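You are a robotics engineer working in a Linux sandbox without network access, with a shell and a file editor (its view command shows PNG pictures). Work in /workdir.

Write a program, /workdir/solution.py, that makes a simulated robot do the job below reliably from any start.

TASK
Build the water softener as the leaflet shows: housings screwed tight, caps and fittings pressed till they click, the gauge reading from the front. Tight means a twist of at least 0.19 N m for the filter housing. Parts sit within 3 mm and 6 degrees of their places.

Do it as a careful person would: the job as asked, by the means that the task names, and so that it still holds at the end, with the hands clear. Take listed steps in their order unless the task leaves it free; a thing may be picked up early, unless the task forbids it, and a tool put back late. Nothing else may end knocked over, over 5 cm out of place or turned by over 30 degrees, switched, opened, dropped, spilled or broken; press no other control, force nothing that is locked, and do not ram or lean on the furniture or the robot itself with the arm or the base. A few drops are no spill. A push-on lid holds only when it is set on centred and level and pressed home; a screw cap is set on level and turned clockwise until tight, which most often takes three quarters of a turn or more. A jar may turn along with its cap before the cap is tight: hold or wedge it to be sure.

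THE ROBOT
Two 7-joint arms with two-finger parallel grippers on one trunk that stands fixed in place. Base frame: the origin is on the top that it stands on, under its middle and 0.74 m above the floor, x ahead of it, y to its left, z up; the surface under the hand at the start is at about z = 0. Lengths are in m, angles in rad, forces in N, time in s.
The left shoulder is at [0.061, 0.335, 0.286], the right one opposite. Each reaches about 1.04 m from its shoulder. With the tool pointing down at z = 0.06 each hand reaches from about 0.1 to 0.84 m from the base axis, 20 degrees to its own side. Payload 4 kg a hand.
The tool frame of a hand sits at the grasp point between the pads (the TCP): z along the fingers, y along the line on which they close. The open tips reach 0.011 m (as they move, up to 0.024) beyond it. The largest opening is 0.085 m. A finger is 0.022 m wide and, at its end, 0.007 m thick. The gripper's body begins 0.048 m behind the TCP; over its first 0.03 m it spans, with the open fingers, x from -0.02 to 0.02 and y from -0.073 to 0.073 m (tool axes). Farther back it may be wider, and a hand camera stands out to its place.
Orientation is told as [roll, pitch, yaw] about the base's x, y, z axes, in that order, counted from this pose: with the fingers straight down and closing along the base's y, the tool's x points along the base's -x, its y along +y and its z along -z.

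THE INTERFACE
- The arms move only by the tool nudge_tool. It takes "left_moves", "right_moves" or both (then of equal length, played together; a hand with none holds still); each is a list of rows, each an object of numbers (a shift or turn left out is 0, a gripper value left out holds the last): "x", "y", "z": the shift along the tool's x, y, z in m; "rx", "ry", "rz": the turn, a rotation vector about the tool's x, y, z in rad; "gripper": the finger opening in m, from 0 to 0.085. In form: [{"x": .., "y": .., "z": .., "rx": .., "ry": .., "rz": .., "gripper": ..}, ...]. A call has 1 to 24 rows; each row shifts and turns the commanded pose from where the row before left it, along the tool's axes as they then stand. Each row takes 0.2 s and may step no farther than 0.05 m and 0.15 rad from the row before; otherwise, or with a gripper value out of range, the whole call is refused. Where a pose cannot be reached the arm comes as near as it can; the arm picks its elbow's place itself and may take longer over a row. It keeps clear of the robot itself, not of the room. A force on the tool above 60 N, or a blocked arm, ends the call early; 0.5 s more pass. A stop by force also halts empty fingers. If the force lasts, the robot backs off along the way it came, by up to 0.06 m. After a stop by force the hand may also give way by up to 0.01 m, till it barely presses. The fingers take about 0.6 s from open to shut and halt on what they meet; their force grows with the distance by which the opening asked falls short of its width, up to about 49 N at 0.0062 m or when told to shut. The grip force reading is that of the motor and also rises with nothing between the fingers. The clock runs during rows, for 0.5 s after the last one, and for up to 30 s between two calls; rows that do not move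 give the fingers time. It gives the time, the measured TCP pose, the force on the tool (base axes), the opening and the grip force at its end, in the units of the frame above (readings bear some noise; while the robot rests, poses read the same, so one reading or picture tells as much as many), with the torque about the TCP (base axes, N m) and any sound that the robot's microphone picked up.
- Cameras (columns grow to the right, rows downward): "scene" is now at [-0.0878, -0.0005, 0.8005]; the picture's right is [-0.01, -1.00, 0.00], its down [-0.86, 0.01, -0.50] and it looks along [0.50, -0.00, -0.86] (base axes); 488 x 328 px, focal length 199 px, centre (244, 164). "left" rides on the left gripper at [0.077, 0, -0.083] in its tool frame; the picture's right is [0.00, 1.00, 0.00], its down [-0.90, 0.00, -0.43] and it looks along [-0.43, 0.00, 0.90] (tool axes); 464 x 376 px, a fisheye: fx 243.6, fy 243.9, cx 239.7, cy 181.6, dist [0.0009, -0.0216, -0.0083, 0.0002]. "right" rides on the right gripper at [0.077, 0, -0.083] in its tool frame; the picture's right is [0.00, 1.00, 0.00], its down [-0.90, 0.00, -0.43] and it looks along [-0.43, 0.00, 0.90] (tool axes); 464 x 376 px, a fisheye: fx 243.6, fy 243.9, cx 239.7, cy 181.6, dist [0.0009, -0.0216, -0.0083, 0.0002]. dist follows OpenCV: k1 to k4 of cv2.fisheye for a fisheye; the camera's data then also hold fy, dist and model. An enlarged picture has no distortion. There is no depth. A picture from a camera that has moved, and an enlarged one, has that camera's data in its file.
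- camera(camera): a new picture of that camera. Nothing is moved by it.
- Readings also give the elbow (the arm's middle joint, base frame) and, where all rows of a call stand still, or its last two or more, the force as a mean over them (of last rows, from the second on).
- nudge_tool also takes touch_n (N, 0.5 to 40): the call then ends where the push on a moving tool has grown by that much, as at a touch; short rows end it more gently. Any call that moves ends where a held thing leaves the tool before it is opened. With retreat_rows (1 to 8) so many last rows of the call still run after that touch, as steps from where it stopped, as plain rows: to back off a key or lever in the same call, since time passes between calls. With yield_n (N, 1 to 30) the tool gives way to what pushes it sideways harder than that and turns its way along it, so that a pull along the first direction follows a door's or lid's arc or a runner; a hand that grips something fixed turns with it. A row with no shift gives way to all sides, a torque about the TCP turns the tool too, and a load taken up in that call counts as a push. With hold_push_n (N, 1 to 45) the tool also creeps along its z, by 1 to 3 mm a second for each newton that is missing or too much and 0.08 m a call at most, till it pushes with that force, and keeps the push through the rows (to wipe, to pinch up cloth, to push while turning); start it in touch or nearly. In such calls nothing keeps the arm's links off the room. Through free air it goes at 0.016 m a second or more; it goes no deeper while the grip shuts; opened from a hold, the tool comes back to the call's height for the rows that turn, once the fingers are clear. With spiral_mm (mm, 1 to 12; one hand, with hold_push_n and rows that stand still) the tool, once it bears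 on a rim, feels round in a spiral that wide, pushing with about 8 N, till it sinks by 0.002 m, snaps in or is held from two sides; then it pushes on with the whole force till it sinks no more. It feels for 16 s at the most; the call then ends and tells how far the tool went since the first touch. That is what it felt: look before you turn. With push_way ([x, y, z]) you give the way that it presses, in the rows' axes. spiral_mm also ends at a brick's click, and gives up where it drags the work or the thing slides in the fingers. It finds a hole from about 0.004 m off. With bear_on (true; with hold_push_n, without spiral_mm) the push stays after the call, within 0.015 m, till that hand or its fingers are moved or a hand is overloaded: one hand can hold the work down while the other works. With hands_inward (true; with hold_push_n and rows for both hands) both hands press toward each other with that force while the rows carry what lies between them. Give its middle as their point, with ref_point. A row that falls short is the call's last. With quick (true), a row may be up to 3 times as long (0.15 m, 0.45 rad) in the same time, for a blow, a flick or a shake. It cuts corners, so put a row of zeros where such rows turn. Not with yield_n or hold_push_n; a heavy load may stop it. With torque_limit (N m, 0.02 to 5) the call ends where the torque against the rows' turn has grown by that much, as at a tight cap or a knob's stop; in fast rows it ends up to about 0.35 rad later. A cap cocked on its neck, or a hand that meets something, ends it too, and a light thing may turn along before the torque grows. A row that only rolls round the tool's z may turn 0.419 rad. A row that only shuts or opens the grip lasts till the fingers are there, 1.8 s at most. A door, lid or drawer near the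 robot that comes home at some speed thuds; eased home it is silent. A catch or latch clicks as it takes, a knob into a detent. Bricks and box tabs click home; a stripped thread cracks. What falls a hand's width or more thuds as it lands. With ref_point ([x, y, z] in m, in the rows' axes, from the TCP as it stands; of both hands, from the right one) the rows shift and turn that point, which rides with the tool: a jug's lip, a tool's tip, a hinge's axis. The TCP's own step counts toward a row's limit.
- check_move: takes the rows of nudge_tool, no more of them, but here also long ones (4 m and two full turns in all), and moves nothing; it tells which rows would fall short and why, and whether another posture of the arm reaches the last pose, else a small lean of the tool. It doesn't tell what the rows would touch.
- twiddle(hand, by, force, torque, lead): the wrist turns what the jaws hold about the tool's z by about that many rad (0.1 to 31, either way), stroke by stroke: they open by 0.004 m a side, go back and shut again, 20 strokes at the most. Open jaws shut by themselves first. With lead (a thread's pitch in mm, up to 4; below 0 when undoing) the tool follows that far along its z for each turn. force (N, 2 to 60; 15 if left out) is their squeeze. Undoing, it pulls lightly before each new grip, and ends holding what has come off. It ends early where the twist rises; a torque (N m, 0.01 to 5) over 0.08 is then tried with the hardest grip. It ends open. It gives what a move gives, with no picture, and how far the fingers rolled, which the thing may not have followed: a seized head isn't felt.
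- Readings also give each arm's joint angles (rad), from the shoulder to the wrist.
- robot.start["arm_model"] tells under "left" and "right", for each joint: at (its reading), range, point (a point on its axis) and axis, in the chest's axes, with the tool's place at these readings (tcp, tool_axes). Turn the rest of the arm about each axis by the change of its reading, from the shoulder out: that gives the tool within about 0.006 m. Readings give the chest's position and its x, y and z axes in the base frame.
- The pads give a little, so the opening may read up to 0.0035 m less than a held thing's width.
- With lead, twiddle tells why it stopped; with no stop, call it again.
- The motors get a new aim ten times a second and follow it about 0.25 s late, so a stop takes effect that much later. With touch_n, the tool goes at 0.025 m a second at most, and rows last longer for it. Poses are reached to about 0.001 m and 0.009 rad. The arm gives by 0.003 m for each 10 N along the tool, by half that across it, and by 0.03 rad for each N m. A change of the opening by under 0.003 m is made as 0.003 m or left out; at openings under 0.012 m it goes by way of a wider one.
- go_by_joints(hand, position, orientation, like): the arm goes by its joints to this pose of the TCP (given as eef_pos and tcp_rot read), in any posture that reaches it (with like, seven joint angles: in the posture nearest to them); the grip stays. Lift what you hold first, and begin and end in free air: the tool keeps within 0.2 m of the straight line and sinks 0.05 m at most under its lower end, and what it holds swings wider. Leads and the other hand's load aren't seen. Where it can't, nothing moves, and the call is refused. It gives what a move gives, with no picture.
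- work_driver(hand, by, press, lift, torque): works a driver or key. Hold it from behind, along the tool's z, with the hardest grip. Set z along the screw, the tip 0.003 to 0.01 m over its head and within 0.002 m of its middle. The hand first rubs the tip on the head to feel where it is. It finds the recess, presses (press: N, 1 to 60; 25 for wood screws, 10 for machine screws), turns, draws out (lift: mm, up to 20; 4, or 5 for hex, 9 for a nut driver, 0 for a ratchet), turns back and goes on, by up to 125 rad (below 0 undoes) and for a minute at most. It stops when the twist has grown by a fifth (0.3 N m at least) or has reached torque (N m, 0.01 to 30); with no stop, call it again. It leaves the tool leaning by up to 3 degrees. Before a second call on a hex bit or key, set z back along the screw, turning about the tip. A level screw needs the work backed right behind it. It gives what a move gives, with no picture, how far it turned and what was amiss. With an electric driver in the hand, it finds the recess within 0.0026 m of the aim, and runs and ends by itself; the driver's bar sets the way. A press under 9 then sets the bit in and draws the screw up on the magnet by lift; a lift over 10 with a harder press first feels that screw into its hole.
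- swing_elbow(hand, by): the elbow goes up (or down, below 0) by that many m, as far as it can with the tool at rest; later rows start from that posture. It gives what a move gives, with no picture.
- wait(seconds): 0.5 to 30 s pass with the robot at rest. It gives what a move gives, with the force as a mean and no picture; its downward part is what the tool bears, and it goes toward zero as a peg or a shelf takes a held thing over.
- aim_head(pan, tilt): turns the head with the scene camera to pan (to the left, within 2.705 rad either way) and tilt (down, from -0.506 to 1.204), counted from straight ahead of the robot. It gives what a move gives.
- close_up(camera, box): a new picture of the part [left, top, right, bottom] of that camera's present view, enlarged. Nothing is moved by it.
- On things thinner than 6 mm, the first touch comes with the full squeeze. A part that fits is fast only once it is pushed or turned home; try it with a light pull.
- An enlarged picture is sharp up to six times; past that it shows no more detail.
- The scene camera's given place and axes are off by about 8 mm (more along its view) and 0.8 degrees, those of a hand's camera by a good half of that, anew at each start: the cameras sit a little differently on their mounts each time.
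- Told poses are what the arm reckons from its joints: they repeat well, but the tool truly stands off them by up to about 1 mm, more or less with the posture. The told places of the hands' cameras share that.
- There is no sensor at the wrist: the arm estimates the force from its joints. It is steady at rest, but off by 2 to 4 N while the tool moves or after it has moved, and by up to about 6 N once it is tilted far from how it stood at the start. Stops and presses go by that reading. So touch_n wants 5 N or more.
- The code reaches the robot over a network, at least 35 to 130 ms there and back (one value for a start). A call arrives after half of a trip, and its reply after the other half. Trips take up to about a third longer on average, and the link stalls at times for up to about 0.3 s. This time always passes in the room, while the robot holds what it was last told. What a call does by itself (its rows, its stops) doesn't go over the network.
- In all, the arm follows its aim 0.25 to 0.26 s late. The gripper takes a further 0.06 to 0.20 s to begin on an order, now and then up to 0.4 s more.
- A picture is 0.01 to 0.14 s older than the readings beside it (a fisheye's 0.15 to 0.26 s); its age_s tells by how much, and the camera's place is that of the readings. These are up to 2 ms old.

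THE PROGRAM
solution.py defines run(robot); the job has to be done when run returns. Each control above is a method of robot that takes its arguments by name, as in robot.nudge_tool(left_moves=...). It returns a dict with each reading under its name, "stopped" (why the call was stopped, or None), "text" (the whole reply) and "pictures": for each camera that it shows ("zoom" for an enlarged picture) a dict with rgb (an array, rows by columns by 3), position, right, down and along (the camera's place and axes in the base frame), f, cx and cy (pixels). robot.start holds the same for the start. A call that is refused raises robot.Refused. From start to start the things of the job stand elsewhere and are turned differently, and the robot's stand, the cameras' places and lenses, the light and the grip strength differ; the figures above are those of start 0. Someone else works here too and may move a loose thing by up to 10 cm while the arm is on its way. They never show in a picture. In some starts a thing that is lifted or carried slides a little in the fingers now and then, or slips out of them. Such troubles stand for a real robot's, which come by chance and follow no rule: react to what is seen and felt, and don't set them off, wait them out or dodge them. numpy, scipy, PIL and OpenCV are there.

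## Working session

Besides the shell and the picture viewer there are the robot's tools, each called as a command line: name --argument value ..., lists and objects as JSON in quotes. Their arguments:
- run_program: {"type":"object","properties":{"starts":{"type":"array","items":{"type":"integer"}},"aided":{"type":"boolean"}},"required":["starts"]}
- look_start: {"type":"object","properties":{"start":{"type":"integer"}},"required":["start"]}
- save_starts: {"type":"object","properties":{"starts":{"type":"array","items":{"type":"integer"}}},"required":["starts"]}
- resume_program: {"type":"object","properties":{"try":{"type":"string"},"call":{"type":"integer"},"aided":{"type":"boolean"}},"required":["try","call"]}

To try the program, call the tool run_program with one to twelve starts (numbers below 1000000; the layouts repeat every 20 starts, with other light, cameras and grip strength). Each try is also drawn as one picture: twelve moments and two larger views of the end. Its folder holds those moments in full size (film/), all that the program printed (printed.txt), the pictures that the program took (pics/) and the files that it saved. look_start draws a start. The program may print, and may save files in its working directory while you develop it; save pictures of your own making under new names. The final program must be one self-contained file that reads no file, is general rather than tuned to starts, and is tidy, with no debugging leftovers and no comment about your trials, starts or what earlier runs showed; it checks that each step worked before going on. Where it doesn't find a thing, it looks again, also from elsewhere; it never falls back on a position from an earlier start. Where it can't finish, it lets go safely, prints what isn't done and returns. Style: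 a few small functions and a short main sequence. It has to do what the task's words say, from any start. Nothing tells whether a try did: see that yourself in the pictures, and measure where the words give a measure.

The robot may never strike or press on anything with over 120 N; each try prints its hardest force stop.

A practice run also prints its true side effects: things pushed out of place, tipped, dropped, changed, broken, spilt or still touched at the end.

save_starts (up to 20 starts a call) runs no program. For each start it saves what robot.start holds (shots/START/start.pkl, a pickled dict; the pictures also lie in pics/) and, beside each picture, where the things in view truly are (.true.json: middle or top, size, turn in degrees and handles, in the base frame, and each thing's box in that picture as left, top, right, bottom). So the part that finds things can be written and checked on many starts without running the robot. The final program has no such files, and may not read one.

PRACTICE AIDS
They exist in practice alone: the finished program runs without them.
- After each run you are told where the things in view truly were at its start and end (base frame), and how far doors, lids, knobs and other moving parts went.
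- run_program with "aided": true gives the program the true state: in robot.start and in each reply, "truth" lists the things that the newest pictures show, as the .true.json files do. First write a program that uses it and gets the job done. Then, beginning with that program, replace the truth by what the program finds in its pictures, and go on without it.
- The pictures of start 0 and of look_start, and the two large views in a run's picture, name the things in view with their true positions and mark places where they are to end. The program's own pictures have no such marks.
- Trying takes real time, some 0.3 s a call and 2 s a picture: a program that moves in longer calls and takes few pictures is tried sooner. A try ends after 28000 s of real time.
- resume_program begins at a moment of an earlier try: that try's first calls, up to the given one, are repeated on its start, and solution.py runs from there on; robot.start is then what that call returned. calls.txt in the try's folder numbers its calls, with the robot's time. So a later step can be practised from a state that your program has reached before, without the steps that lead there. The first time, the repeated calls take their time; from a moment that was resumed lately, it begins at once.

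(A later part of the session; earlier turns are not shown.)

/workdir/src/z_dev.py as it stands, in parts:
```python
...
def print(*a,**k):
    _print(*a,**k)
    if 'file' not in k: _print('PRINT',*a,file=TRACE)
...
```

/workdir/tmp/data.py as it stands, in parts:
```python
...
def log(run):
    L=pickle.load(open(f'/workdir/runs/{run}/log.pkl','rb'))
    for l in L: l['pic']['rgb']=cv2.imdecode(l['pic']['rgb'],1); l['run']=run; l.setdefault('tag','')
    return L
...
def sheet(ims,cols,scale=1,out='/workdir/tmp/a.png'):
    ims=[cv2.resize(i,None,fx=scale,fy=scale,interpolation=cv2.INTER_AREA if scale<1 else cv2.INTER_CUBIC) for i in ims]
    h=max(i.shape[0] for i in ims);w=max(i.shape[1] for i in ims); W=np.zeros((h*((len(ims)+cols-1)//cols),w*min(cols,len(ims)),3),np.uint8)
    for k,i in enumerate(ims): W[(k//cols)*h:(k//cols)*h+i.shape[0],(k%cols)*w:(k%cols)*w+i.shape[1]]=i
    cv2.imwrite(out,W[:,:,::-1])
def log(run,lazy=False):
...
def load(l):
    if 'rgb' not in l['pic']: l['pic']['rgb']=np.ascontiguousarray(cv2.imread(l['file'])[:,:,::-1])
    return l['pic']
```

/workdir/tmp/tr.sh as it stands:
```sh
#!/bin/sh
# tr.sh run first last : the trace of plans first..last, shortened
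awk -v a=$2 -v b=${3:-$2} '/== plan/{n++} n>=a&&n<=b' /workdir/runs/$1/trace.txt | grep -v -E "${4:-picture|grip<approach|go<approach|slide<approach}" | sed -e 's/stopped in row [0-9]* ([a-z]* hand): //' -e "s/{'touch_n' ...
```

```bash
cd /workdir; for s in 0 2 5 7; do echo "--- $s"; cat runs/022_start$s/trace.txt | cut -c1-220 | grep -v picture; done
```

```text
--- 0
    find_base 0.71 [ 0.4264 -0.158 ] 132.1
7 4.2 L slide<withdraw<survey  [0.4298, 0.0921, 0.3005] [0.0, -0.004, 0.0] F [-0.8, -1.5, -0.8] w 0.0851 0.1  
8 5.0 R slide<withdraw<survey  [0.4164, -0.349, 0.3084] [0.002, 0.002, 0.002] F [0.1, 0.0, 0.0] w 0.0851 0.1  
PRINT Stopped, as there is no free way for the hand. Not done: sealing ring, sealing ring, sealing ring, sediment cartridge, resin cartridge, carbon cartridge, cartridge cap, cartridge cap, cartridge cap, filter housing,
9 5.8 R slide<rise  [0.4164, -0.349, 0.3084] [0.002, 0.002, 0.002] F [0.2, 0.1, -0.1] w 0.0851 0.1  
real 10.936462879180908 cpu 3.123526959
--- 2
    find_base 0.83 [ 0.4376 -0.1891] -175.0
7 3.5 L slide<withdraw<survey  [0.4594, 0.0284, 0.3595] [-0.002, -0.002, 0.002] F [0.3, 0.2, -0.3] w 0.0852 0.0  
8 4.2 R slide<withdraw<survey  [0.3778, -0.2619, 0.3343] [0.0, 0.0, 0.0] F [-0.2, -0.5, 0.3] w 0.0852 0.0  
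9 7.5 L swing<travel<make_room<go {'off': 0.01} [0.2331, 0.2297, 0.2998] [0.0, -0.001, -0.003] F [1.2, -0.2, 0.4] w 0.0852 0.0  
PRINT Stopped, as there is no free way for the hand. Not done: sealing ring, sealing ring, sealing ring, sediment cartridge, resin cartridge, carbon cartridge, cartridge cap, cartridge cap, cartridge cap, filter housing,
10 8.3 R slide<rise  [0.3779, -0.2618, 0.3343] [0.0, 0.0, 0.0] F [-0.1, -0.5, 0.4] w 0.0852 0.1  
real 13.084043741226196 cpu 3.028672289
--- 5
    find_base 0.68 [ 0.3749 -0.1819] -37.1
7 4.0 L slide<withdraw<survey  [0.3816, 0.0796, 0.3] [0.0, -0.001, 0.0] F [1.5, 2.5, 0.6] w 0.0853 0.0  
8 4.8 R slide<withdraw<survey  [0.3479, -0.3004, 0.3465] [0.0, 0.0, 0.0] F [-0.1, 0.0, 0.1] w 0.0853 0.0  
PRINT Stopped, as there is no free way for the hand. Not done: sealing ring, sealing ring, sealing ring, sediment cartridge, resin cartridge, carbon cartridge, cartridge cap, cartridge cap, cartridge cap, filter housing,
9 5.6 R slide<rise  [0.3479, -0.3004, 0.3465] [0.0, 0.0, 0.0] F [0.0, 0.0, 0.1] w 0.0853 0.2  
real 11.090059995651245 cpu 3.06482526
--- 7
    find_base 0.79 [0.395  0.1518] 72.9
7 3.6 L slide<withdraw<survey  [0.4002, 0.3683, 0.3181] [0.0, -0.002, 0.002] F [-0.2, 0.1, 0.3] w 0.0852 0.0  
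8 4.4 R slide<withdraw<survey  [0.3758, 0.0206, 0.3077] [0.0, 0.0, 0.0] F [0.0, -0.1, -0.2] w 0.0852 0.0  
PRINT Stopped, as there is no free way for the hand. Not done: sealing ring, sealing ring, sealing ring, sediment cartridge, resin cartridge, carbon cartridge, cartridge cap, cartridge cap, cartridge cap, filter housing,
9 5.2 R slide<rise  [0.3758, 0.0206, 0.3077] [0.0, 0.0, 0.0] F [0.1, -0.1, 0.0] w 0.0852 0.2  
real 10.738454103469849 cpu 3.107711218
```

```bash
cd /workdir && grep -n -E "== plan|PRINT|seat |hold |fit_base|proud|dial" runs/022_start4/trace.txt | cut -c1-190 | head -150
```

```text
77:    dial 0.68 [ 0.6376 -0.4593  0.015 ] tilt 0 | err 0.6 0.7 -0.0 true tilt 0 yaw err -0.5
82:== plan sealing ring right final cost 2.3 width 0.032 lean 0.0 0.0 [ 0.4026 -0.2224  0.046 ] cpu 22
93:    hold sealing ring [ 0.1776 -0.0127  0.0085] tilt 0 | err 0.6 1.3 -0.5 true tilt 0
98:    fit_base 0.70 off 1.0 mm 0.0 [ 0.3529 -0.1413] 139.1 | true [0.352, -0.143] 139.0
100:    seat 0.50 shift [ 1.8 -0.3 -0. ] [ 0.3534 -0.1406] 139.1 | true [0.352, -0.143] 139.0
102:    hold sealing ring [ 0.4027 -0.2226  0.1203] tilt 0 | err 0.7 1.4 -0.7 true tilt 0
111:== plan sealing ring right final cost 2.9 width 0.032 lean 0.0 0.0 [ 0.3351 -0.1618  0.046 ] cpu 23
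124:    hold sealing ring [0.1249 0.0402 0.0085] tilt 0 | err 0.9 1.2 -0.5 true tilt 0
129:    fit_base 0.60 off 2.2 mm 0.5 [ 0.3524 -0.1426] 139.6 | true [0.352, -0.143] 139.0
131:    seat 0.39 shift [2.2 1.9 0. ] [ 0.3538 -0.1435] 139.1 | true [0.352, -0.143] 139.0
133:    hold sealing ring [ 0.3352 -0.1623  0.1203] tilt 0 | err 1.2 -1.3 -0.7 true tilt 0
142:== plan sealing ring right final cost 5.6 width 0.032 lean 0.15 0.15 [ 0.2674 -0.1057  0.046 ] cpu 24
155:    hold sealing ring [0.0715 0.0932 0.0085] tilt 0 | err 1.5 1.2 -0.5 true tilt 0
159:    fit_base 0.75 off 2.2 mm 0.0 [ 0.3528 -0.1415] 139.1 | true [0.352, -0.143] 139.0
161:    seat 0.43 shift [ 1.5 -2.3 -0.2] [ 0.3538 -0.1407] 139.1 | true [0.352, -0.143] 139.0
163:    hold sealing ring [ 0.2671 -0.1055  0.1202] tilt 0 | err 1.1 1.5 0.2 true tilt 0
172:== plan sediment cartridge right final cost 2.6 width 0.035 lean 0.0 0.0 [ 0.4035 -0.2208  0.055 ] cpu 24
184:    hold sediment cartridge [0.2698 0.0798 0.0405] tilt 0 | err -0.2 1.8 -0.5 true tilt 0
188:    fit_base 0.57 off 2.0 mm 0.0 [ 0.3538 -0.1427] 139.1 | true [0.352, -0.143] 139.0
190:    seat 0.37 shift [-0.3  0.2  0. ] [ 0.3535 -0.141 ] 139.1 | true [0.352, -0.143] 139.0
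192:    hold sediment cartridge [ 0.4033 -0.2209  0.1525] tilt 0 | err 1.3 0.1 -0.5 true tilt 0
199:== plan resin cartridge right final cost 4.7 width 0.035 lean 0.0 0.0 [ 0.3352 -0.1621  0.055 ] cpu 25
210:    hold resin cartridge [0.2161 0.1325 0.0405] tilt 0 | err -0.9 1.5 -0.5 true tilt 0
214:    fit_base 0.72 off 1.0 mm 0.0 [ 0.3535 -0.142 ] 139.1 | true [0.352, -0.143] 139.0
216:    seat 0.48 shift [ 0.3 -0.7  0. ] [ 0.3529 -0.1406] 139.1 | true [0.352, -0.143] 139.0
218:    hold resin cartridge [ 0.3358 -0.1621  0.1526] tilt 0 | err -0.2 0.9 -0.4 true tilt 0
225:== plan carbon cartridge left final cost 6.6 width 0.035 lean 0.45 0.45 [ 0.2665 -0.1029  0.055 ] cpu 26
237:    hold carbon cartridge [0.1634 0.1845 0.0405] tilt 0 | err 0.4 0.5 -0.5 true tilt 0
241:    fit_base 0.51 off 1.4 mm 0.0 [ 0.3539 -0.1416] 139.1 | true [0.352, -0.143] 139.0
243:    seat 0.55 shift [ 1.1 -1.4 -0.6] [ 0.3526 -0.1425] 139.1 | true [0.352, -0.143] 139.0
245:    hold carbon cartridge [ 0.2666 -0.1033  0.1529] tilt 0 | err 0.6 -0.3 0.9 true tilt 0
252:== plan cartridge cap left final cost 1.6 width 0.024 lean 0.0 0.0 [ 0.4024 -0.2225  0.121 ] cpu 27
265:    hold cartridge cap [0.2218 0.0301 0.011 ] tilt 0 | err 0.8 0.1 0.0 true tilt 0
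270:    fit_base 0.57 off 2.0 mm 0.0 [ 0.3526 -0.1445] 139.1 | true [0.352, -0.143] 139.0
272:    seat 0.37 shift [-0.3  0.9 -0. ] [ 0.3526 -0.1415] 139.1 | true [0.352, -0.143] 139.0
274:    hold cartridge cap [ 0.402  -0.2224  0.165 ] tilt 0 | err 1.0 0.6 0.0 true tilt 0
283:== plan cartridge cap left final cost 3.1 width 0.024 lean 0.0 0.0 [ 0.3343 -0.1626  0.121 ] cpu 28
295:    hold cartridge cap [0.1687 0.0835 0.011 ] tilt 0 | err 0.7 -0.5 0.0 true tilt 0
300:    fit_base 0.52 off 3.2 mm 0.5 [ 0.3516 -0.1445] 138.6 | true [0.352, -0.143] 139.0
302:    seat 0.43 shift [ 0.8 -1.3 -0. ] [ 0.3523 -0.143 ] 139.1 | true [0.352, -0.143] 139.0
304:    hold cartridge cap [ 0.3339 -0.1626  0.1647] tilt 0 | err -0.1 0.4 -0.3 true tilt 0
313:== plan cartridge cap left final cost 4.3 width 0.024 lean 0.45 0.45 [ 0.2659 -0.1052  0.121 ] cpu 29
326:    hold cartridge cap [0.1148 0.1368 0.011 ] tilt 0 | err -0.2 0.8 0.0 true tilt 0
331:    fit_base 0.40 off 1.0 mm 0.0 [ 0.3513 -0.143 ] 139.1 | true [0.352, -0.143] 139.0
333:    seat 0.34 shift [ 0.  -0.5 -0. ] [ 0.3523 -0.1425] 139.1 | true [0.352, -0.143] 139.0
335:    hold cartridge cap [ 0.2657 -0.1052  0.165 ] tilt 0 | err -0.3 -0.2 -0.0 true tilt 0
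344:== plan filter housing right final cost 3.7 width 0.058 lean 0.0 0.0 [ 0.402  -0.2225  0.035 ] cpu 29
356:    hold filter housing [ 0.6297 -0.3253  0.0595] tilt 0 | err 1.7 -0.3 -0.5 true tilt 0
360:    fit_base 0.51 off 1.4 mm 0.0 [ 0.3533 -0.1415] 139.1 | true [0.352, -0.143] 139.0
362:    seat 0.34 shift [-3.3 -0.8  0. ] [ 0.3496 -0.1403] 139.1 | true [0.352, -0.143] 139.0
364:    hold filter housing [ 0.4021 -0.2228  0.2204] tilt 0 | err 2.1 0.2 0.4 true tilt 0
384:    proud -0.1
387:== plan filter housing right final cost 1.8 width 0.058 lean 0.0 0.0 [ 0.3313 -0.1615  0.035 ] cpu 30
398:    hold filter housing [ 0.7127 -0.2752  0.0595] tilt 0 | err 0.7 -0.2 -0.5 true tilt 0
402:    fit_base 0.50 off 3.2 mm 1.0 [ 0.3526 -0.1413] 138.1 | true [0.351, -0.143] 138.0
404:    seat 0.41 shift [-2.5 -1.9 -0. ] [ 0.3506 -0.1373] 139.1 | true [0.351, -0.143] 138.0
406:    hold filter housing [ 0.3313 -0.1619  0.2203] tilt 0 | err 0.3 0.1 -0.7 true tilt 0
426:    proud -0.2
429:== plan filter housing right final cost 1.8 width 0.058 lean 0.0 0.0 [ 0.2643 -0.0996  0.035 ] cpu 31
440:    hold filter housing [ 0.7012 -0.3829  0.0595] tilt 0 | err 0.2 0.1 -0.5 true tilt 0
444:    fit_base 0.43 off 3.0 mm 1.5 [ 0.3506 -0.1403] 137.6 | true [0.35, -0.142] 137.0
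446:    seat 0.34 shift [-2.6 -1.1  0. ] [ 0.3494 -0.1348] 139.1 | true [0.35, -0.142] 137.0
448:    hold filter housing [ 0.2639 -0.0998  0.2203] tilt 0 | err -0.1 0.2 -0.7 true tilt 0
466:    proud -0.2
469:== plan inlet nipple right aside cost 10.0 width 0.043 lean 0.0 0.0 [ 0.619  -0.3066  0.0125] cpu 37
481:    hold inlet nipple [ 0.5886 -0.473   0.0125] tilt 90 | err 0.6 1.0 0.5 true tilt 90
487:    hold inlet nipple [ 0.6292 -0.325   0.0426] tilt 90 | err 1.2 1.0 0.6 true tilt 90
491:== plan inlet nipple right aside cost 9.6 width 0.017 lean 0.6 0.97 [ 0.6297 -0.3252  0.004 ] cpu 39
502:    hold inlet nipple [ 0.6275 -0.3269  0.0125] tilt 90 | err 0.5 0.1 -0.5 true tilt 90
509:    hold inlet nipple [ 0.6293 -0.3255  0.0555] tilt 0 | err 0.3 -0.5 -0.5 true tilt 0
513:== plan inlet nipple right final cost 2.4 width 0.017 lean 0.0 0.0 [ 0.4645 -0.1776  0.034 ] cpu 40
526:    hold inlet nipple [ 0.6307 -0.325   0.0255] tilt 0 | err 0.7 -0.0 -0.5 true tilt 0
530:    fit_base 0.33 off 6.7 mm 2.1 [ 0.3524 -0.1408] 137.1 | true [0.349, -0.141] 136.0
543:    seat 0.78 shift [ 0.2  0.3 -0. ] [ 0.3501 -0.1401] 136.0 | true [0.349, -0.141] 136.0
545:    hold inlet nipple [ 0.4623 -0.189   0.0947] tilt 0 | err 0.3 0.0 -0.3 true tilt 0
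554:== plan outlet nipple right aside cost 8.6 width 0.017 lean 0.75 0.82 [ 0.6297 -0.3252  0.004 ] cpu 43
568:    hold outlet nipple [ 0.4543 -0.3394  0.0085] tilt 90 | err 1.3 0.6 -0.5 true tilt 90
573:    hold outlet nipple [ 0.6298 -0.325   0.0556] tilt 0 | err 0.8 -0.0 0.6 true tilt 0
577:== plan outlet nipple right final cost 2.4 width 0.017 lean 0.0 0.0 [ 0.2974 -0.0292  0.034 ] cpu 44
591:    hold outlet nipple [ 0.6298 -0.3238  0.0255] tilt 0 | err -0.2 0.2 -0.5 true tilt 0
595:    fit_base 0.31 off 3.2 mm 0.0 [ 0.3511 -0.1371] 136.0 | true [0.349, -0.141] 136.0
597:    seat 0.75 shift [0. 0. 0.] [ 0.3501 -0.1401] 136.0 | true [0.349, -0.141] 136.0
599:    hold outlet nipple [ 0.2977 -0.0292  0.0946] tilt 0 | err 0.7 -0.2 -0.4 true tilt 0
608:== plan blending knob right final cost 3.3 width 0.026 lean 0.0 0.0 [ 0.3513 -0.0814  0.034 ] cpu 44
619:    hold blending knob [ 0.7001 -0.4787  0.0139] tilt 0
625:    fit_base 0.30 off 2.2 mm 1.0 [ 0.3521 -0.1391] 137.0 | true [0.349, -0.141] 136.0
627:    seat 0.93 shift [ 0.4 -0.1 -0. ] [ 0.3504 -0.1397] 136.0 | true [0.349, -0.141] 136.0
629:    hold blending knob [ 0.3511 -0.0813  0.0833] tilt 0
638:== plan pressure gauge right final cost 5.0 width 0.032 lean 0.0 0.0 [ 0.409  -0.1366  0.034 ] cpu 45
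644:    dial 0.83 [ 0.6373 -0.4591  0.015 ] tilt 0 | err 1.3 1.9 -0.0 true tilt 0 yaw err -0.5
648:    dial 0.72 [ 0.6372 -0.4594  0.015 ] tilt 0 | err 1.2 1.6 -0.0 true tilt 0 yaw err -0.5
649:    dial 0.77 [ 0.6389 -0.4579  0.011 ] tilt 0 | err 2.9 3.1 -4.0 true tilt 0 yaw err -0.5
654:    hold pressure gauge [ 0.6382 -0.4572  0.011 ] tilt 0 | err 2.2 2.8 -4.0 true tilt 0 yaw err -0.5
660:    fit_base 0.26 off 2.2 mm 0.5 [ 0.3524 -0.1387] 136.5 | true [0.349, -0.141] 136.0
662:    seat 0.48 shift [0.4 0.2 0. ] [ 0.3508 -0.1396] 136.0 | true [0.349, -0.141] 136.0
664:    hold pressure gauge [ 0.4088 -0.1368  0.0842] tilt 0 | err -2.2 -1.8 -3.8 true tilt 0 yaw err -0.2
665:    dial 0.80 [ 0.4095 -0.1359  0.0842] tilt 0 | err -1.5 -0.9 -3.8 true tilt 0 yaw err 0.4
682:    proud 0.6
684:    dial 0.61 [ 0.4088 -0.1371  0.045 ] tilt 0 | err 0.8 0.9 -0.0 true tilt 0 yaw err -0.0
688:    dial 0.86 [ 0.4085 -0.1368  0.045 ] tilt 0 | err 0.5 1.2 -0.0 true tilt 0 yaw err -0.0
689:PRINT The water softener is built.
```

```bash
cd /workdir && cat tmp/t_base.py tmp/data.py tmp/dbg2.py; ls runs/022_start0 runs/022_start0/pics
```

```text
from data import *
from mock import build
import time
M=build('a_head','b_arm','c_plan','d_see','e_find','f_work'); globals().update({k:v for k,v in M.__dict__.items() if not k.startswith('__')})
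def true_base(tr):
    t=[t for t in tr if 'base' in t['name']][0]; return frame([*t['centre'][:2],0],turn('z',np.radians(t['yaw'])))
def tool(l): return frame(l['read'][l['cam']+'_eef_pos'],Rotation.from_euler('xyz',l['read'][l['cam']+'_tcp_rot']).as_matrix()@DOWN)
def g(a,b): d,t=gap(a,b); return f'{d*1000:.1f}mm/{np.degrees(t):.1f}'
if __name__=='__main__':
    from mock import truth_of
    import vis0
    pics=[(i,pickle.load(open(f'/workdir/shots/{i}/start.pkl','rb'))['pictures']['scene'],true_base(truth_of(i))) for i in range(20)]
    pics+=[(r,vis0.load(f'/workdir/runs/{r}/pics/000_scene.png'),true_base(sum([l['truth'] for l in log(r)[:6]],[]))) for r in runs('018_*')]
    for i,p,T in pics:
        t0=time.time(); v=View(p); G=guess_base(v); R=[fit_base([v],x,(0.004,0.002)) for x in G]
        print(i,[f'{g(x,T)}:{s:.2f}' for x,s in R],round(time.time()-t0,1))
import pickle,glob,cv2,numpy as np,sys
sys.path.insert(0,'/workdir'); sys.path.insert(0,'/workdir/tmp')
np.set_printoptions(precision=2,suppress=True,linewidth=170)
def log(run):
    L=pickle.load(open(f'/workdir/runs/{run}/log.pkl','rb'))
    for l in L: l['pic']['rgb']=cv2.imdecode(l['pic']['rgb'],1); l['run']=run; l.setdefault('tag','')
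    return L
def runs(*pats): return [f.split('/')[-2] for p in pats for f in sorted(glob.glob(f'/workdir/runs/{p}/log.pkl'))]
def sheet(ims,cols,scale=1,out='/workdir/tmp/a.png'):
    ims=[cv2.resize(i,None,fx=scale,fy=scale,interpolation=cv2.INTER_AREA if scale<1 else cv2.INTER_CUBIC) for i in ims]
    h=max(i.shape[0] for i in ims);w=max(i.shape[1] for i in ims); W=np.zeros((h*((len(ims)+cols-1)//cols),w*min(cols,len(ims)),3),np.uint8)
    for k,i in enumerate(ims): W[(k//cols)*h:(k//cols)*h+i.shape[0],(k%cols)*w:(k%cols)*w+i.shape[1]]=i
    cv2.imwrite(out,W[:,:,::-1])
def log(run,lazy=False):
    L=pickle.load(open(f'/workdir/runs/{run}/log.pkl','rb')); F=[f for f in sorted(glob.glob(f'/workdir/runs/{run}/pics/*.png'),key=lambda f:int(f.split('/')[-1].split('_')[0])) if '/000_' not in f]
    for i,l in enumerate(L):
        l['run']=run; l['i']=i; l.setdefault('tag','')
        if 'rgb' in l['pic']: l['pic']['rgb']=cv2.imdecode(l['pic']['rgb'],1)
        else:
            l['file']=F[len(F)-len(L)+i]
            if not lazy: load(l)
    return L
def load(l):
    if 'rgb' not in l['pic']: l['pic']['rgb']=np.ascontiguousarray(cv2.imread(l['file'])[:,:,::-1])
    return l['pic']
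from t_base import *
import types
KINDS={k.name:k for k,_ in STEPS}
r=types.SimpleNamespace(start=pickle.load(open('/workdir/shots/2/start.pkl','rb'))); arms=[Arm(r,'right'),Arm(r,'left')]
tb=Table(); tb.base=frame((0.433,-0.192,0),turn('z',np.radians(-175)))
tb.spots=[np.array([*p,0.004]) for p in [(0.177,-0.014),(0.269,0.078),(0.124,0.039),(0.216,0.131),(0.071,0.092),(0.163,0.184),(0.221,0.03),(0.685,-0.311),(0.168,0.083),(0.754,-0.373),(0.115,0.136),(0.773,-0.266)]]
tb.things=[Thing(k,tb.base@frame(s),True) for k,s in STEPS[:12]]+[Thing(GAUGE,frame((0.684,-0.445,0.004))),Thing(KNOB,frame((0.7465,-0.467,0.004)))]
th=Thing(INLET,resting(INLET,(0.687,-0.311,0.004),[0.0],LYING)[0]); tb.things.append(th)
for h in HEADINGS[::2]:
    th.pose=resting(INLET,(0.687,-0.311,0.004),[h],LYING)[0]; w,P=grasps(th)[0]
    c,_=rate(arms[0],tb,P,opening(w),HOVER,th); lean=np.arccos(np.clip(-P[:,2,2],-1,1))
    ps=[plan_move(arms,tb,th,resting(INLET,s,HEADINGS[::2],0),0.03) for s in free_spots(tb,th)]
    print(round(h,2),np.isfinite(c).sum(),len(c),[round(float(p.cost)) if p else None for p in ps])
th.pose=resting(INLET,(0.687,-0.311,0.004),[0],LYING)[0]; t0=time.time(); p=next_move(arms,tb,th,STEPS[12][1]); print(p.cost,p.width,p.goal,time.time()-t0)
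runs/022_start0:
calls.txt
film
film.png
log.pkl
pics
printed.txt
solution.py
trace.txt

runs/022_start0/pics:
000_left.json
000_left.png
000_right.json
000_right.png
000_scene.json
000_scene.png
001_zoom.json
001_zoom.png
002_zoom.json
002_zoom.png
003_zoom.json
003_zoom.png
004_zoom.json
004_zoom.png
005_zoom.json
005_zoom.png
006_zoom.json
006_zoom.png
```

```bash
cd /workdir && tmp/tr.sh 022_start1 10 12 'XXXX' | cut -c1-230 | head -90
```

```text
== plan filter housing left final cost 5.2 width 0.058 lean 0.0 0.0 [0.3725 0.2401 0.035 ] cpu 30
337 474.4 L swing<travel<go<approach [0.4104,-0.1621,0.1775] [0.002,0.0,1.044] F [1.9,0.3,-1.4] w 0.0376 0.0 
338 475.6 L grip<approach<pick [0.4103,-0.1618,0.1785] [0.002,0.0,1.044] F [1.8,0.2,-1.5] w 0.0724 0.0 
340 picture 94 look<approach<pick left [140,69,325,254]
 examine filter housing 1 0.69 [ 0.4113 -0.1622 0.0595] tilt 0 | err -0.7 -0.2 -0.5 true tilt 0
341 479.6 L slide<approach<pick [0.4116,-0.1622,0.1334] [0.002,0.0,1.052] F [0.1,0.0,-0.6] w 0.0724 0.1 
343 picture 95 look<approach<pick left [118,69,347,298]
 examine filter housing 2 0.70 [ 0.4113 -0.1622 0.0595] tilt 0 | err -0.7 -0.2 -0.5 true tilt 0
344 482.8 L slide<approach<pick [0.4115,-0.1626,0.1069] [0.002,0.0,1.043] F [0.9,-0.1,-0.6] w 0.0724 0.0 
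345 483.8 L grip<pick [0.4115,-0.1627,0.1072] [0.0,0.0,1.043] F [1.0,0.0,-0.1] w 0.0568 34.5 
347 picture 96 look<look_at_load<pick left [115,87,346,318]
 hold filter housing [ 0.4117 -0.1625 0.0595] tilt 0 | err -0.3 -0.5 -0.5 true tilt 0
348 485.9 L slide<rise<pick [0.411,-0.1618,0.1378] [-0.002,0.0,1.045] F [-0.8,0.7,-1.3] w 0.0568 34.1 
349 487.7 L swing<travel<insert [0.4532,0.0514,0.2297] [-0.012,0.007,1.187] F [1.1,4.4,0.0] w 0.0508 0.1 STOP stopped (left hand): the held thing left the tool 
PRINT filter housing: it slipped out of the fingers
350 488.7 L grip<recover [0.4507,0.0464,0.2272] [-0.007,0.009,1.174] F [0.0,1.1,-1.3] w 0.0627 0.0 
351 489.5 L slide<rise<recover [0.4507,0.0464,0.2271] [-0.007,0.009,1.174] F [-0.1,1.0,-1.2] w 0.0627 0.1 
352 490.7 L swing<travel<go<outlook [0.403,-0.0352,0.2597] [0.003,-0.004,1.045] F [1.3,0.5,-1.7] w 0.0627 0.1 
354 picture 97 look<overviews<search left 
355 494.7 L swing<travel<go<outlook [0.3707,0.0239,0.2602] [-0.005,-0.002,0.525] F [0.8,0.3,-0.6] w 0.0627 0.0 
357 picture 98 look<confirm<follow_hints<search left [107,134,234,262]
 examine filter housing 1 0.48 [ 0.5094 -0.0097 0.033 ] tilt 90 | err 95.4 7.3 4.0 true tilt 90
== plan filter housing right aside cost 13.3 width 0.058 lean 0.15 1.42 [0.3268 0.565 0.004 ] cpu 32
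358 503.0 L swing<travel<make_room<go [0.1114,0.5232,0.2999] [0.005,0.0,-2.098] F [0.4,1.4,-1.2] w 0.0627 0.0 
359 508.4 R swing<travel<go<approach [0.4906,-0.0115,0.1134] [0.0,-0.147,-3.061] F [-2.3,0.9,0.9] w 0.0851 0.2 
360 509.3 R grip<approach<pick [0.4896,-0.0118,0.1126] [0.0,-0.147,-3.061] F [-1.6,0.6,0.0] w 0.0724 0.1 
362 picture 99 look<approach<pick right [116,17,367,267]
 examine filter housing 1 0.86 [ 0.5105 -0.0116 0.033 ] tilt 90 | err 96.5 5.4 4.0 true tilt 90
363 512.6 R slide<approach<pick [0.491,-0.0115,0.0854] [0.003,-0.136,-3.079] F [-1.5,1.3,-0.9] w 0.0719 0.0 STOP touch 
PRINT filter housing: the hand did not get round it
364 513.6 R grip<recover [0.4908,-0.0116,0.0856] [0.004,-0.141,-3.082] F [-3.6,1.9,0.4] w 0.084 0.2 
365 515.0 R slide<rise<recover [0.4919,-0.0122,0.1455] [0.0,-0.15,-3.086] F [-1.6,0.6,-1.4] w 0.084 0.1 
== plan filter housing right aside cost 27.8 width 0.058 lean 0.15 1.42 [0.3268 0.565 0.004 ] cpu 33
366 516.8 L swing<travel<make_room<go [0.1116,0.5233,0.3] [0.005,0.0,-2.1] F [0.4,1.4,-1.1] w 0.0627 0.1 
367 517.8 R swing<travel<go<approach [0.4908,-0.0122,0.1125] [0.0,-0.154,-3.093] F [-2.0,0.8,0.5] w 0.084 0.1 
368 518.8 R grip<approach<pick [0.4909,-0.0121,0.1124] [0.0,-0.153,-3.095] F [-1.8,0.8,0.5] w 0.0719 0.0 
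370 picture 100 look<approach<pick right [117,16,368,267]
 examine filter housing 1 0.87 [ 0.5101 -0.0115 0.033 ] tilt 90 | err 96.1 5.5 4.0 true tilt 90
371 522.5 R slide<approach<pick [0.4908,-0.0106,0.0793] [-0.007,-0.11,-3.082] F [-1.6,1.2,-0.9] w 0.0719 0.1 STOP touch 
PRINT filter housing: the hand did not get round it
372 523.5 R grip<recover [0.4913,-0.0108,0.0797] [-0.007,-0.112,-3.082] F [-1.9,1.3,-0.2] w 0.0845 0.0 
373 524.6 R slide<rise<recover [0.4911,-0.0111,0.1398] [-0.007,-0.11,-3.084] F [-0.9,0.9,-0.2] w 0.0845 0.1 
```

```bash
cd /workdir/tmp && cat > v1.py <<'E'
from data import *
L=log('022_start1',True)
sheet([load(L[i])['rgb'] for i in (97,98,99,94)],2)
print([load(L[i])['rgb'].shape for i in (97,98,99,94)])
for t in L[99]['truth']: print(t)
E
python v1.py
```

```text
[(376, 464, 3), (464, 464, 3), (464, 464, 3), (464, 464, 3)]
{'name': 'softener base', 'centre': [0.345, 0.15, 0.043], 'size': [0.276, 0.132, 0.086], 'yaw': -90.0, 'tilt': 0, 'foot_top_z': [0.0, 0.086]}
{'name': 'sealing ring', 'centre': [0.374, 0.239, 0.051], 'size': [0.032, 0.032, 0.009], 'yaw': -90.0, 'tilt': 0, 'foot_top_z': [0.046, 0.055]}
{'name': 'sediment cartridge', 'centre': [0.372, 0.24, 0.092], 'size': [0.035, 0.035, 0.073], 'yaw': -144.0, 'tilt': 0, 'foot_top_z': [0.055, 0.128]}
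{'name': 'sealing ring', 'centre': [0.373, 0.15, 0.051], 'size': [0.032, 0.032, 0.009], 'yaw': 128.0, 'tilt': 0, 'foot_top_z': [0.046, 0.055]}
{'name': 'resin cartridge', 'centre': [0.373, 0.15, 0.092], 'size': [0.035, 0.035, 0.073], 'yaw': -163.0, 'tilt': 0, 'foot_top_z': [0.055, 0.128]}
{'name': 'sealing ring', 'centre': [0.373, 0.06, 0.051], 'size': [0.032, 0.032, 0.009], 'yaw': 146.0, 'tilt': 0, 'foot_top_z': [0.046, 0.055]}
{'name': 'carbon cartridge', 'centre': [0.373, 0.059, 0.092], 'size': [0.035, 0.035, 0.073], 'yaw': -158.0, 'tilt': 0, 'foot_top_z': [0.055, 0.128]}
{'name': 'cartridge cap', 'centre': [0.372, 0.24, 0.128], 'size': [0.024, 0.024, 0.014], 'yaw': -150.0, 'tilt': 0, 'foot_top_z': [0.121, 0.135]}
{'name': 'filter housing', 'centre': [0.414, -0.017, 0.029], 'size': [0.058, 0.058, 0.111], 'yaw': -87.0, 'tilt': 90, 'foot_top_z': [-0.009, 0.067]}
{'name': 'cartridge cap', 'centre': [0.373, 0.15, 0.128], 'size': [0.024, 0.024, 0.014], 'yaw': -135.0, 'tilt': 0, 'foot_top_z': [0.121, 0.135]}
{'name': 'filter housing', 'centre': [0.428, -0.253, 0.06], 'size': [0.058, 0.058, 0.111], 'yaw': -87.0, 'tilt': 0, 'foot_top_z': [0.004, 0.115]}
{'name': 'cartridge cap', 'centre': [0.373, 0.059, 0.128], 'size': [0.024, 0.024, 0.014], 'yaw': -120.0, 'tilt': 0, 'foot_top_z': [0.121, 0.135]}
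{'name': 'filter housing', 'centre': [0.509, -0.181, 0.06], 'size': [0.058, 0.058, 0.111], 'yaw': -87.0, 'tilt': 0, 'foot_top_z': [0.004, 0.115]}
{'name': 'inlet nipple', 'centre': [0.161, -0.01, 0.009], 'size': [0.017, 0.017, 0.043], 'yaw': 118.0, 'tilt': 90, 'foot_top_z': [0.0, 0.017]}
{'name': 'outlet nipple', 'centre': [0.227, 0.043, 0.009], 'size': [0.017, 0.017, 0.043], 'yaw': 39.0, 'tilt': 90, 'foot_top_z': [0.0, 0.017]}
{'name': 'pressure gauge', 'centre': [0.328, -0.267, 0.015], 'size': [0.032, 0.032, 0.022], 'yaw': -87.0, 'tilt': 0, 'foot_top_z': [0.004, 0.026]}
```

View /workdir/tmp/a.png

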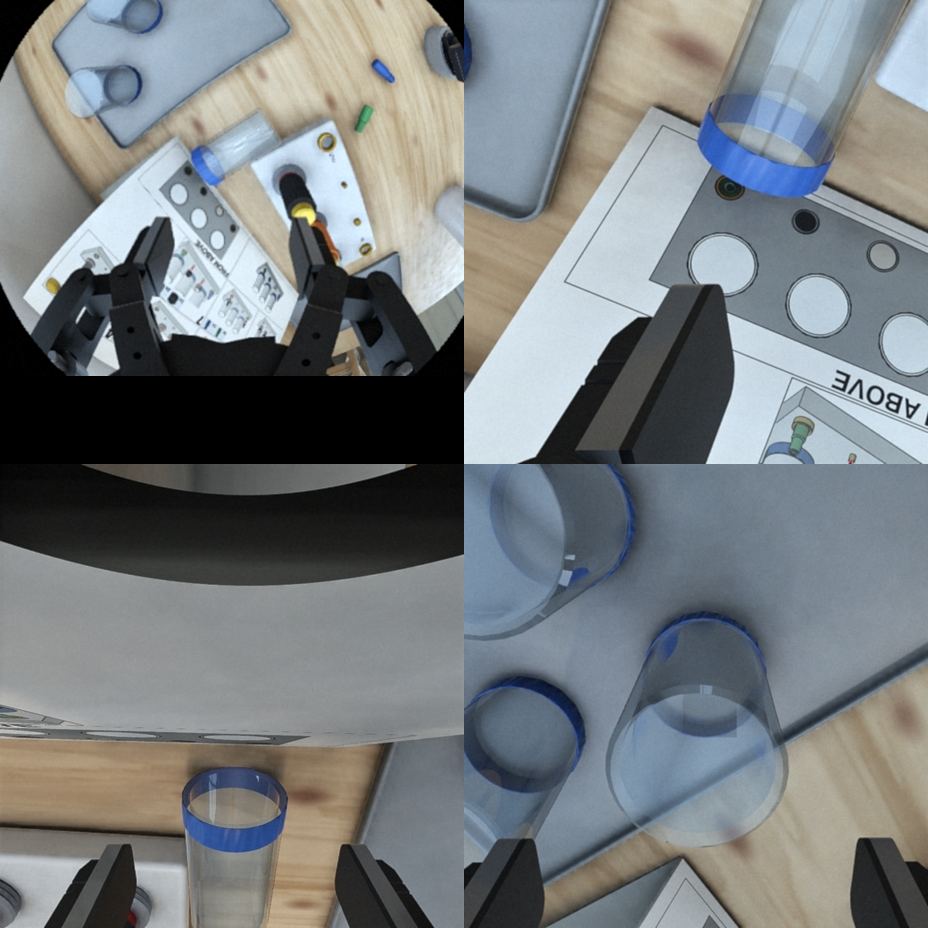

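```bash
cd /workdir && grep -n -E "== plan|PRINT|seat |hold |fit_base|proud" runs/022_start3/trace.txt | cut -c1-190 | sed -n '1,75p'
```

```text
283:== plan sealing ring left final cost 1.9 width 0.032 lean 0.0 0.0 [0.363  0.1106 0.046 ] cpu 33
294:    hold sealing ring [0.5517 0.3894 0.0085] tilt 0 | err -0.3 0.4 -0.5 true tilt 0
299:    fit_base 0.59 off 0.0 mm 0.0 [0.4443 0.1582] 47.6 | true [0.444, 0.158] 48.0
301:    seat 0.51 shift [1.1 0.4 0. ] [0.4439 0.1571] 47.6 | true [0.444, 0.158] 48.0
303:    hold sealing ring [0.363  0.1111 0.1205] tilt 0 | err -0.0 1.1 -0.5 true tilt 0
312:== plan sealing ring left final cost 1.8 width 0.032 lean 0.0 0.0 [0.4233 0.176  0.046 ] cpu 34
325:    hold sealing ring [0.6044 0.4421 0.0085] tilt 0 | err 0.4 0.1 -0.5 true tilt 0
330:    fit_base 0.62 off 1.4 mm 0.0 [0.4449 0.1581] 47.6 | true [0.444, 0.158] 48.0
332:    seat 0.61 shift [0.2 0.4 0. ] [0.4434 0.1571] 47.6 | true [0.444, 0.158] 48.0
334:    hold sealing ring [0.4232 0.1759 0.1203] tilt 0 | err 0.2 -0.1 -0.7 true tilt 0
341:== plan sealing ring left final cost 1.9 width 0.032 lean 0.0 0.0 [0.4834 0.2424 0.046 ] cpu 35
354:    hold sealing ring [0.6576 0.4955 0.0085] tilt 0 | err -0.4 0.5 -0.5 true tilt 0
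358:    fit_base 0.56 off 1.4 mm 0.0 [0.4444 0.1581] 47.6 | true [0.444, 0.158] 48.0
360:    seat 0.57 shift [ 0.7 -0.2  0. ] [0.4434 0.1563] 47.6 | true [0.444, 0.158] 48.0
362:    hold sealing ring [0.4837 0.2425 0.1205] tilt 0 | err 0.7 0.5 -0.5 true tilt 0
369:== plan sediment cartridge left final cost 1.0 width 0.035 lean 0.0 0.0 [0.3621 0.1087 0.055 ] cpu 35
381:    hold sediment cartridge [0.6428 0.2968 0.0405] tilt 0 | err -0.2 -0.2 -0.5 true tilt 0
385:    fit_base 0.49 off 0.0 mm 0.0 [0.4434 0.1563] 47.6 | true [0.444, 0.158] 48.0
387:    seat 0.47 shift [-1.8  1.2  0. ] [0.4438 0.1585] 47.6 | true [0.444, 0.158] 48.0
389:    hold sediment cartridge [0.3622 0.1083 0.1524] tilt 0 | err 0.2 -0.7 0.4 true tilt 1
396:== plan resin cartridge left final cost 1.4 width 0.035 lean 0.0 0.0 [0.4231 0.1773 0.055 ] cpu 36
407:    hold resin cartridge [0.6957 0.3505 0.0405] tilt 0 | err -0.3 -0.5 -0.5 true tilt 0
411:    fit_base 0.59 off 0.0 mm 0.5 [0.4438 0.1585] 48.1 | true [0.444, 0.158] 48.0
413:    seat 0.46 shift [-0.3  0.  -0. ] [0.4441 0.1586] 47.6 | true [0.444, 0.158] 48.0
415:    hold resin cartridge [0.4234 0.1771 0.1528] tilt 0 | err -0.6 0.1 -0.2 true tilt 0
422:== plan carbon cartridge left final cost 2.1 width 0.035 lean 0.0 0.0 [0.4841 0.2439 0.055 ] cpu 37
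433:    hold carbon cartridge [0.7489 0.4033 0.0405] tilt 0 | err -0.1 -0.7 -0.5 true tilt 0
437:    fit_base 0.58 off 0.0 mm 0.0 [0.4441 0.1586] 47.6 | true [0.444, 0.158] 48.0
439:    seat 0.29 shift [0. 0. 0.] [0.4441 0.1586] 47.6 | true [0.444, 0.158] 48.0
441:    hold carbon cartridge [0.484  0.244  0.1526] tilt 0 | err 0.0 -0.0 -0.4 true tilt 0
448:== plan cartridge cap left final cost 0.8 width 0.024 lean 0.0 0.0 [0.3627 0.111  0.121 ] cpu 38
459:    hold cartridge cap [0.595  0.3456 0.0111] tilt 0 | err 0.0 -0.4 0.1 true tilt 0
464:    fit_base 0.58 off 1.0 mm 0.0 [0.4441 0.1576] 47.6 | true [0.444, 0.158] 48.0
466:    seat 0.41 shift [-4.4 -1.1  0. ] [0.4486 0.1588] 47.6 | true [0.444, 0.158] 48.0
468:    hold cartridge cap [0.3627 0.1115 0.1643] tilt 0 | err -0.3 -0.5 -0.7 true tilt 0
473:PRINT cartridge cap: it did not go on to its seat
481:== plan cartridge cap left final cost 0.6 width 0.024 lean 0.0 0.0 [0.3672 0.1112 0.121 ] cpu 39
492:    hold cartridge cap [0.5938 0.3436 0.011 ] tilt 0 | err 0.8 -0.4 -0.0 true tilt 0
497:    fit_base 0.59 off 4.1 mm 0.0 [0.4446 0.1578] 47.6 | true [0.444, 0.158] 48.0
508:    seat 0.37 shift [-3.4 -0.7  0. ] [0.4483 0.1592] 47.7 | true [0.444, 0.158] 48.0
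510:    hold cartridge cap [0.364  0.1114 0.1643] tilt 0 | err -0.0 0.4 0.3 true tilt 0
525:PRINT cartridge cap: it is not on its seat
625:== plan cartridge cap left final cost 0.8 width 0.024 lean 0.0 0.0 [0.3671 0.1114 0.121 ] cpu 46
636:    hold cartridge cap [0.6481 0.3989 0.011 ] tilt 0 | err -0.9 -0.1 -0.0 true tilt 0
640:    fit_base 0.60 off 5.0 mm 0.5 [0.4433 0.1592] 47.2 | true [0.444, 0.158] 48.0
651:    seat 0.46 shift [ 1.2 -0.  -0. ] [0.4442 0.1596] 47.5 | true [0.444, 0.158] 48.0
653:    hold cartridge cap [0.3634 0.1115 0.1651] tilt 0 | err -0.6 0.5 0.1 true tilt 0
658:PRINT cartridge cap: it did not go on to its seat
793:== plan cartridge cap left final cost 1.0 width 0.024 lean 0.0 0.0 [0.3627 0.1122 0.121 ] cpu 55
804:    hold cartridge cap [0.6421 0.2963 0.011 ] tilt 0 | err 0.1 0.3 -0.0 true tilt 0
808:    fit_base 0.60 off 2.0 mm 0.0 [0.4442 0.1576] 47.5 | true [0.444, 0.158] 48.0
810:    seat 0.43 shift [-4.1 -2.5  0. ] [0.4488 0.1585] 47.5 | true [0.444, 0.158] 48.0
812:    hold cartridge cap [0.3628 0.1124 0.1649] tilt 0 | err -0.2 0.4 -0.1 true tilt 0
817:PRINT cartridge cap: it did not go on to its seat
943:== plan cartridge cap left final cost 0.9 width 0.024 lean 0.0 0.0 [0.3674 0.111  0.121 ] cpu 62
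954:    hold cartridge cap [0.5944 0.3466 0.011 ] tilt 0 | err -0.6 0.6 0.0 true tilt 0
959:    fit_base 0.63 off 5.1 mm 0.0 [0.4438 0.1595] 47.5 | true [0.444, 0.158] 48.0
970:    seat 0.48 shift [ 0.1  0.4 -0. ] [0.4447 0.1587] 47.5 | true [0.444, 0.158] 48.0
972:    hold cartridge cap [0.3626 0.1102 0.1645] tilt 0 | err -0.4 0.2 0.5 true tilt 0
977:PRINT cartridge cap: it did not go on to its seat
1087:== plan cartridge cap left final cost 0.8 width 0.024 lean 0.0 0.0 [0.3632 0.1113 0.121 ] cpu 69
1098:    hold cartridge cap [0.6442 0.2972 0.011 ] tilt 0 | err 0.2 1.2 0.0 true tilt 0
1102:    fit_base 0.60 off 1.4 mm 0.0 [0.4437 0.1597] 47.5 | true [0.444, 0.158] 48.0
1104:    seat 0.45 shift [-0.3 -0.4 -0. ] [0.4444 0.1583] 47.5 | true [0.444, 0.158] 48.0
1106:    hold cartridge cap [0.3632 0.1112 0.1651] tilt 0 | err 0.2 1.2 0.1 true tilt 0
1111:PRINT cartridge cap: it did not go on to its seat
1225:== plan cartridge cap left final cost 0.8 width 0.024 lean 0.0 0.0 [0.363  0.1109 0.121 ] cpu 76
1236:    hold cartridge cap [0.6437 0.2966 0.011 ] tilt 0 | err -0.3 0.6 0.0 true tilt 0
1240:    fit_base 0.60 off 1.4 mm 0.0 [0.4434 0.1593] 47.5 | true [0.444, 0.158] 48.0
1242:    seat 0.45 shift [ 1.3  0.  -0. ] [0.4441 0.1596] 47.5 | true [0.444, 0.158] 48.0
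1244:    hold cartridge cap [0.3633 0.1108 0.165 ] tilt 0 | err -0.7 0.8 0.0 true tilt 0
1249:PRINT cartridge cap: it did not go on to its seat
1371:== plan cartridge cap left final cost 1.0 width 0.024 lean 0.0 0.0 [0.3626 0.1121 0.121 ] cpu 82
1382:    hold cartridge cap [0.642  0.2964 0.011 ] tilt 0 | err -0.0 0.4 -0.0 true tilt 0
1386:    fit_base 0.58 off 2.0 mm 0.0 [0.4441 0.1576] 47.5 | true [0.444, 0.158] 48.0
```

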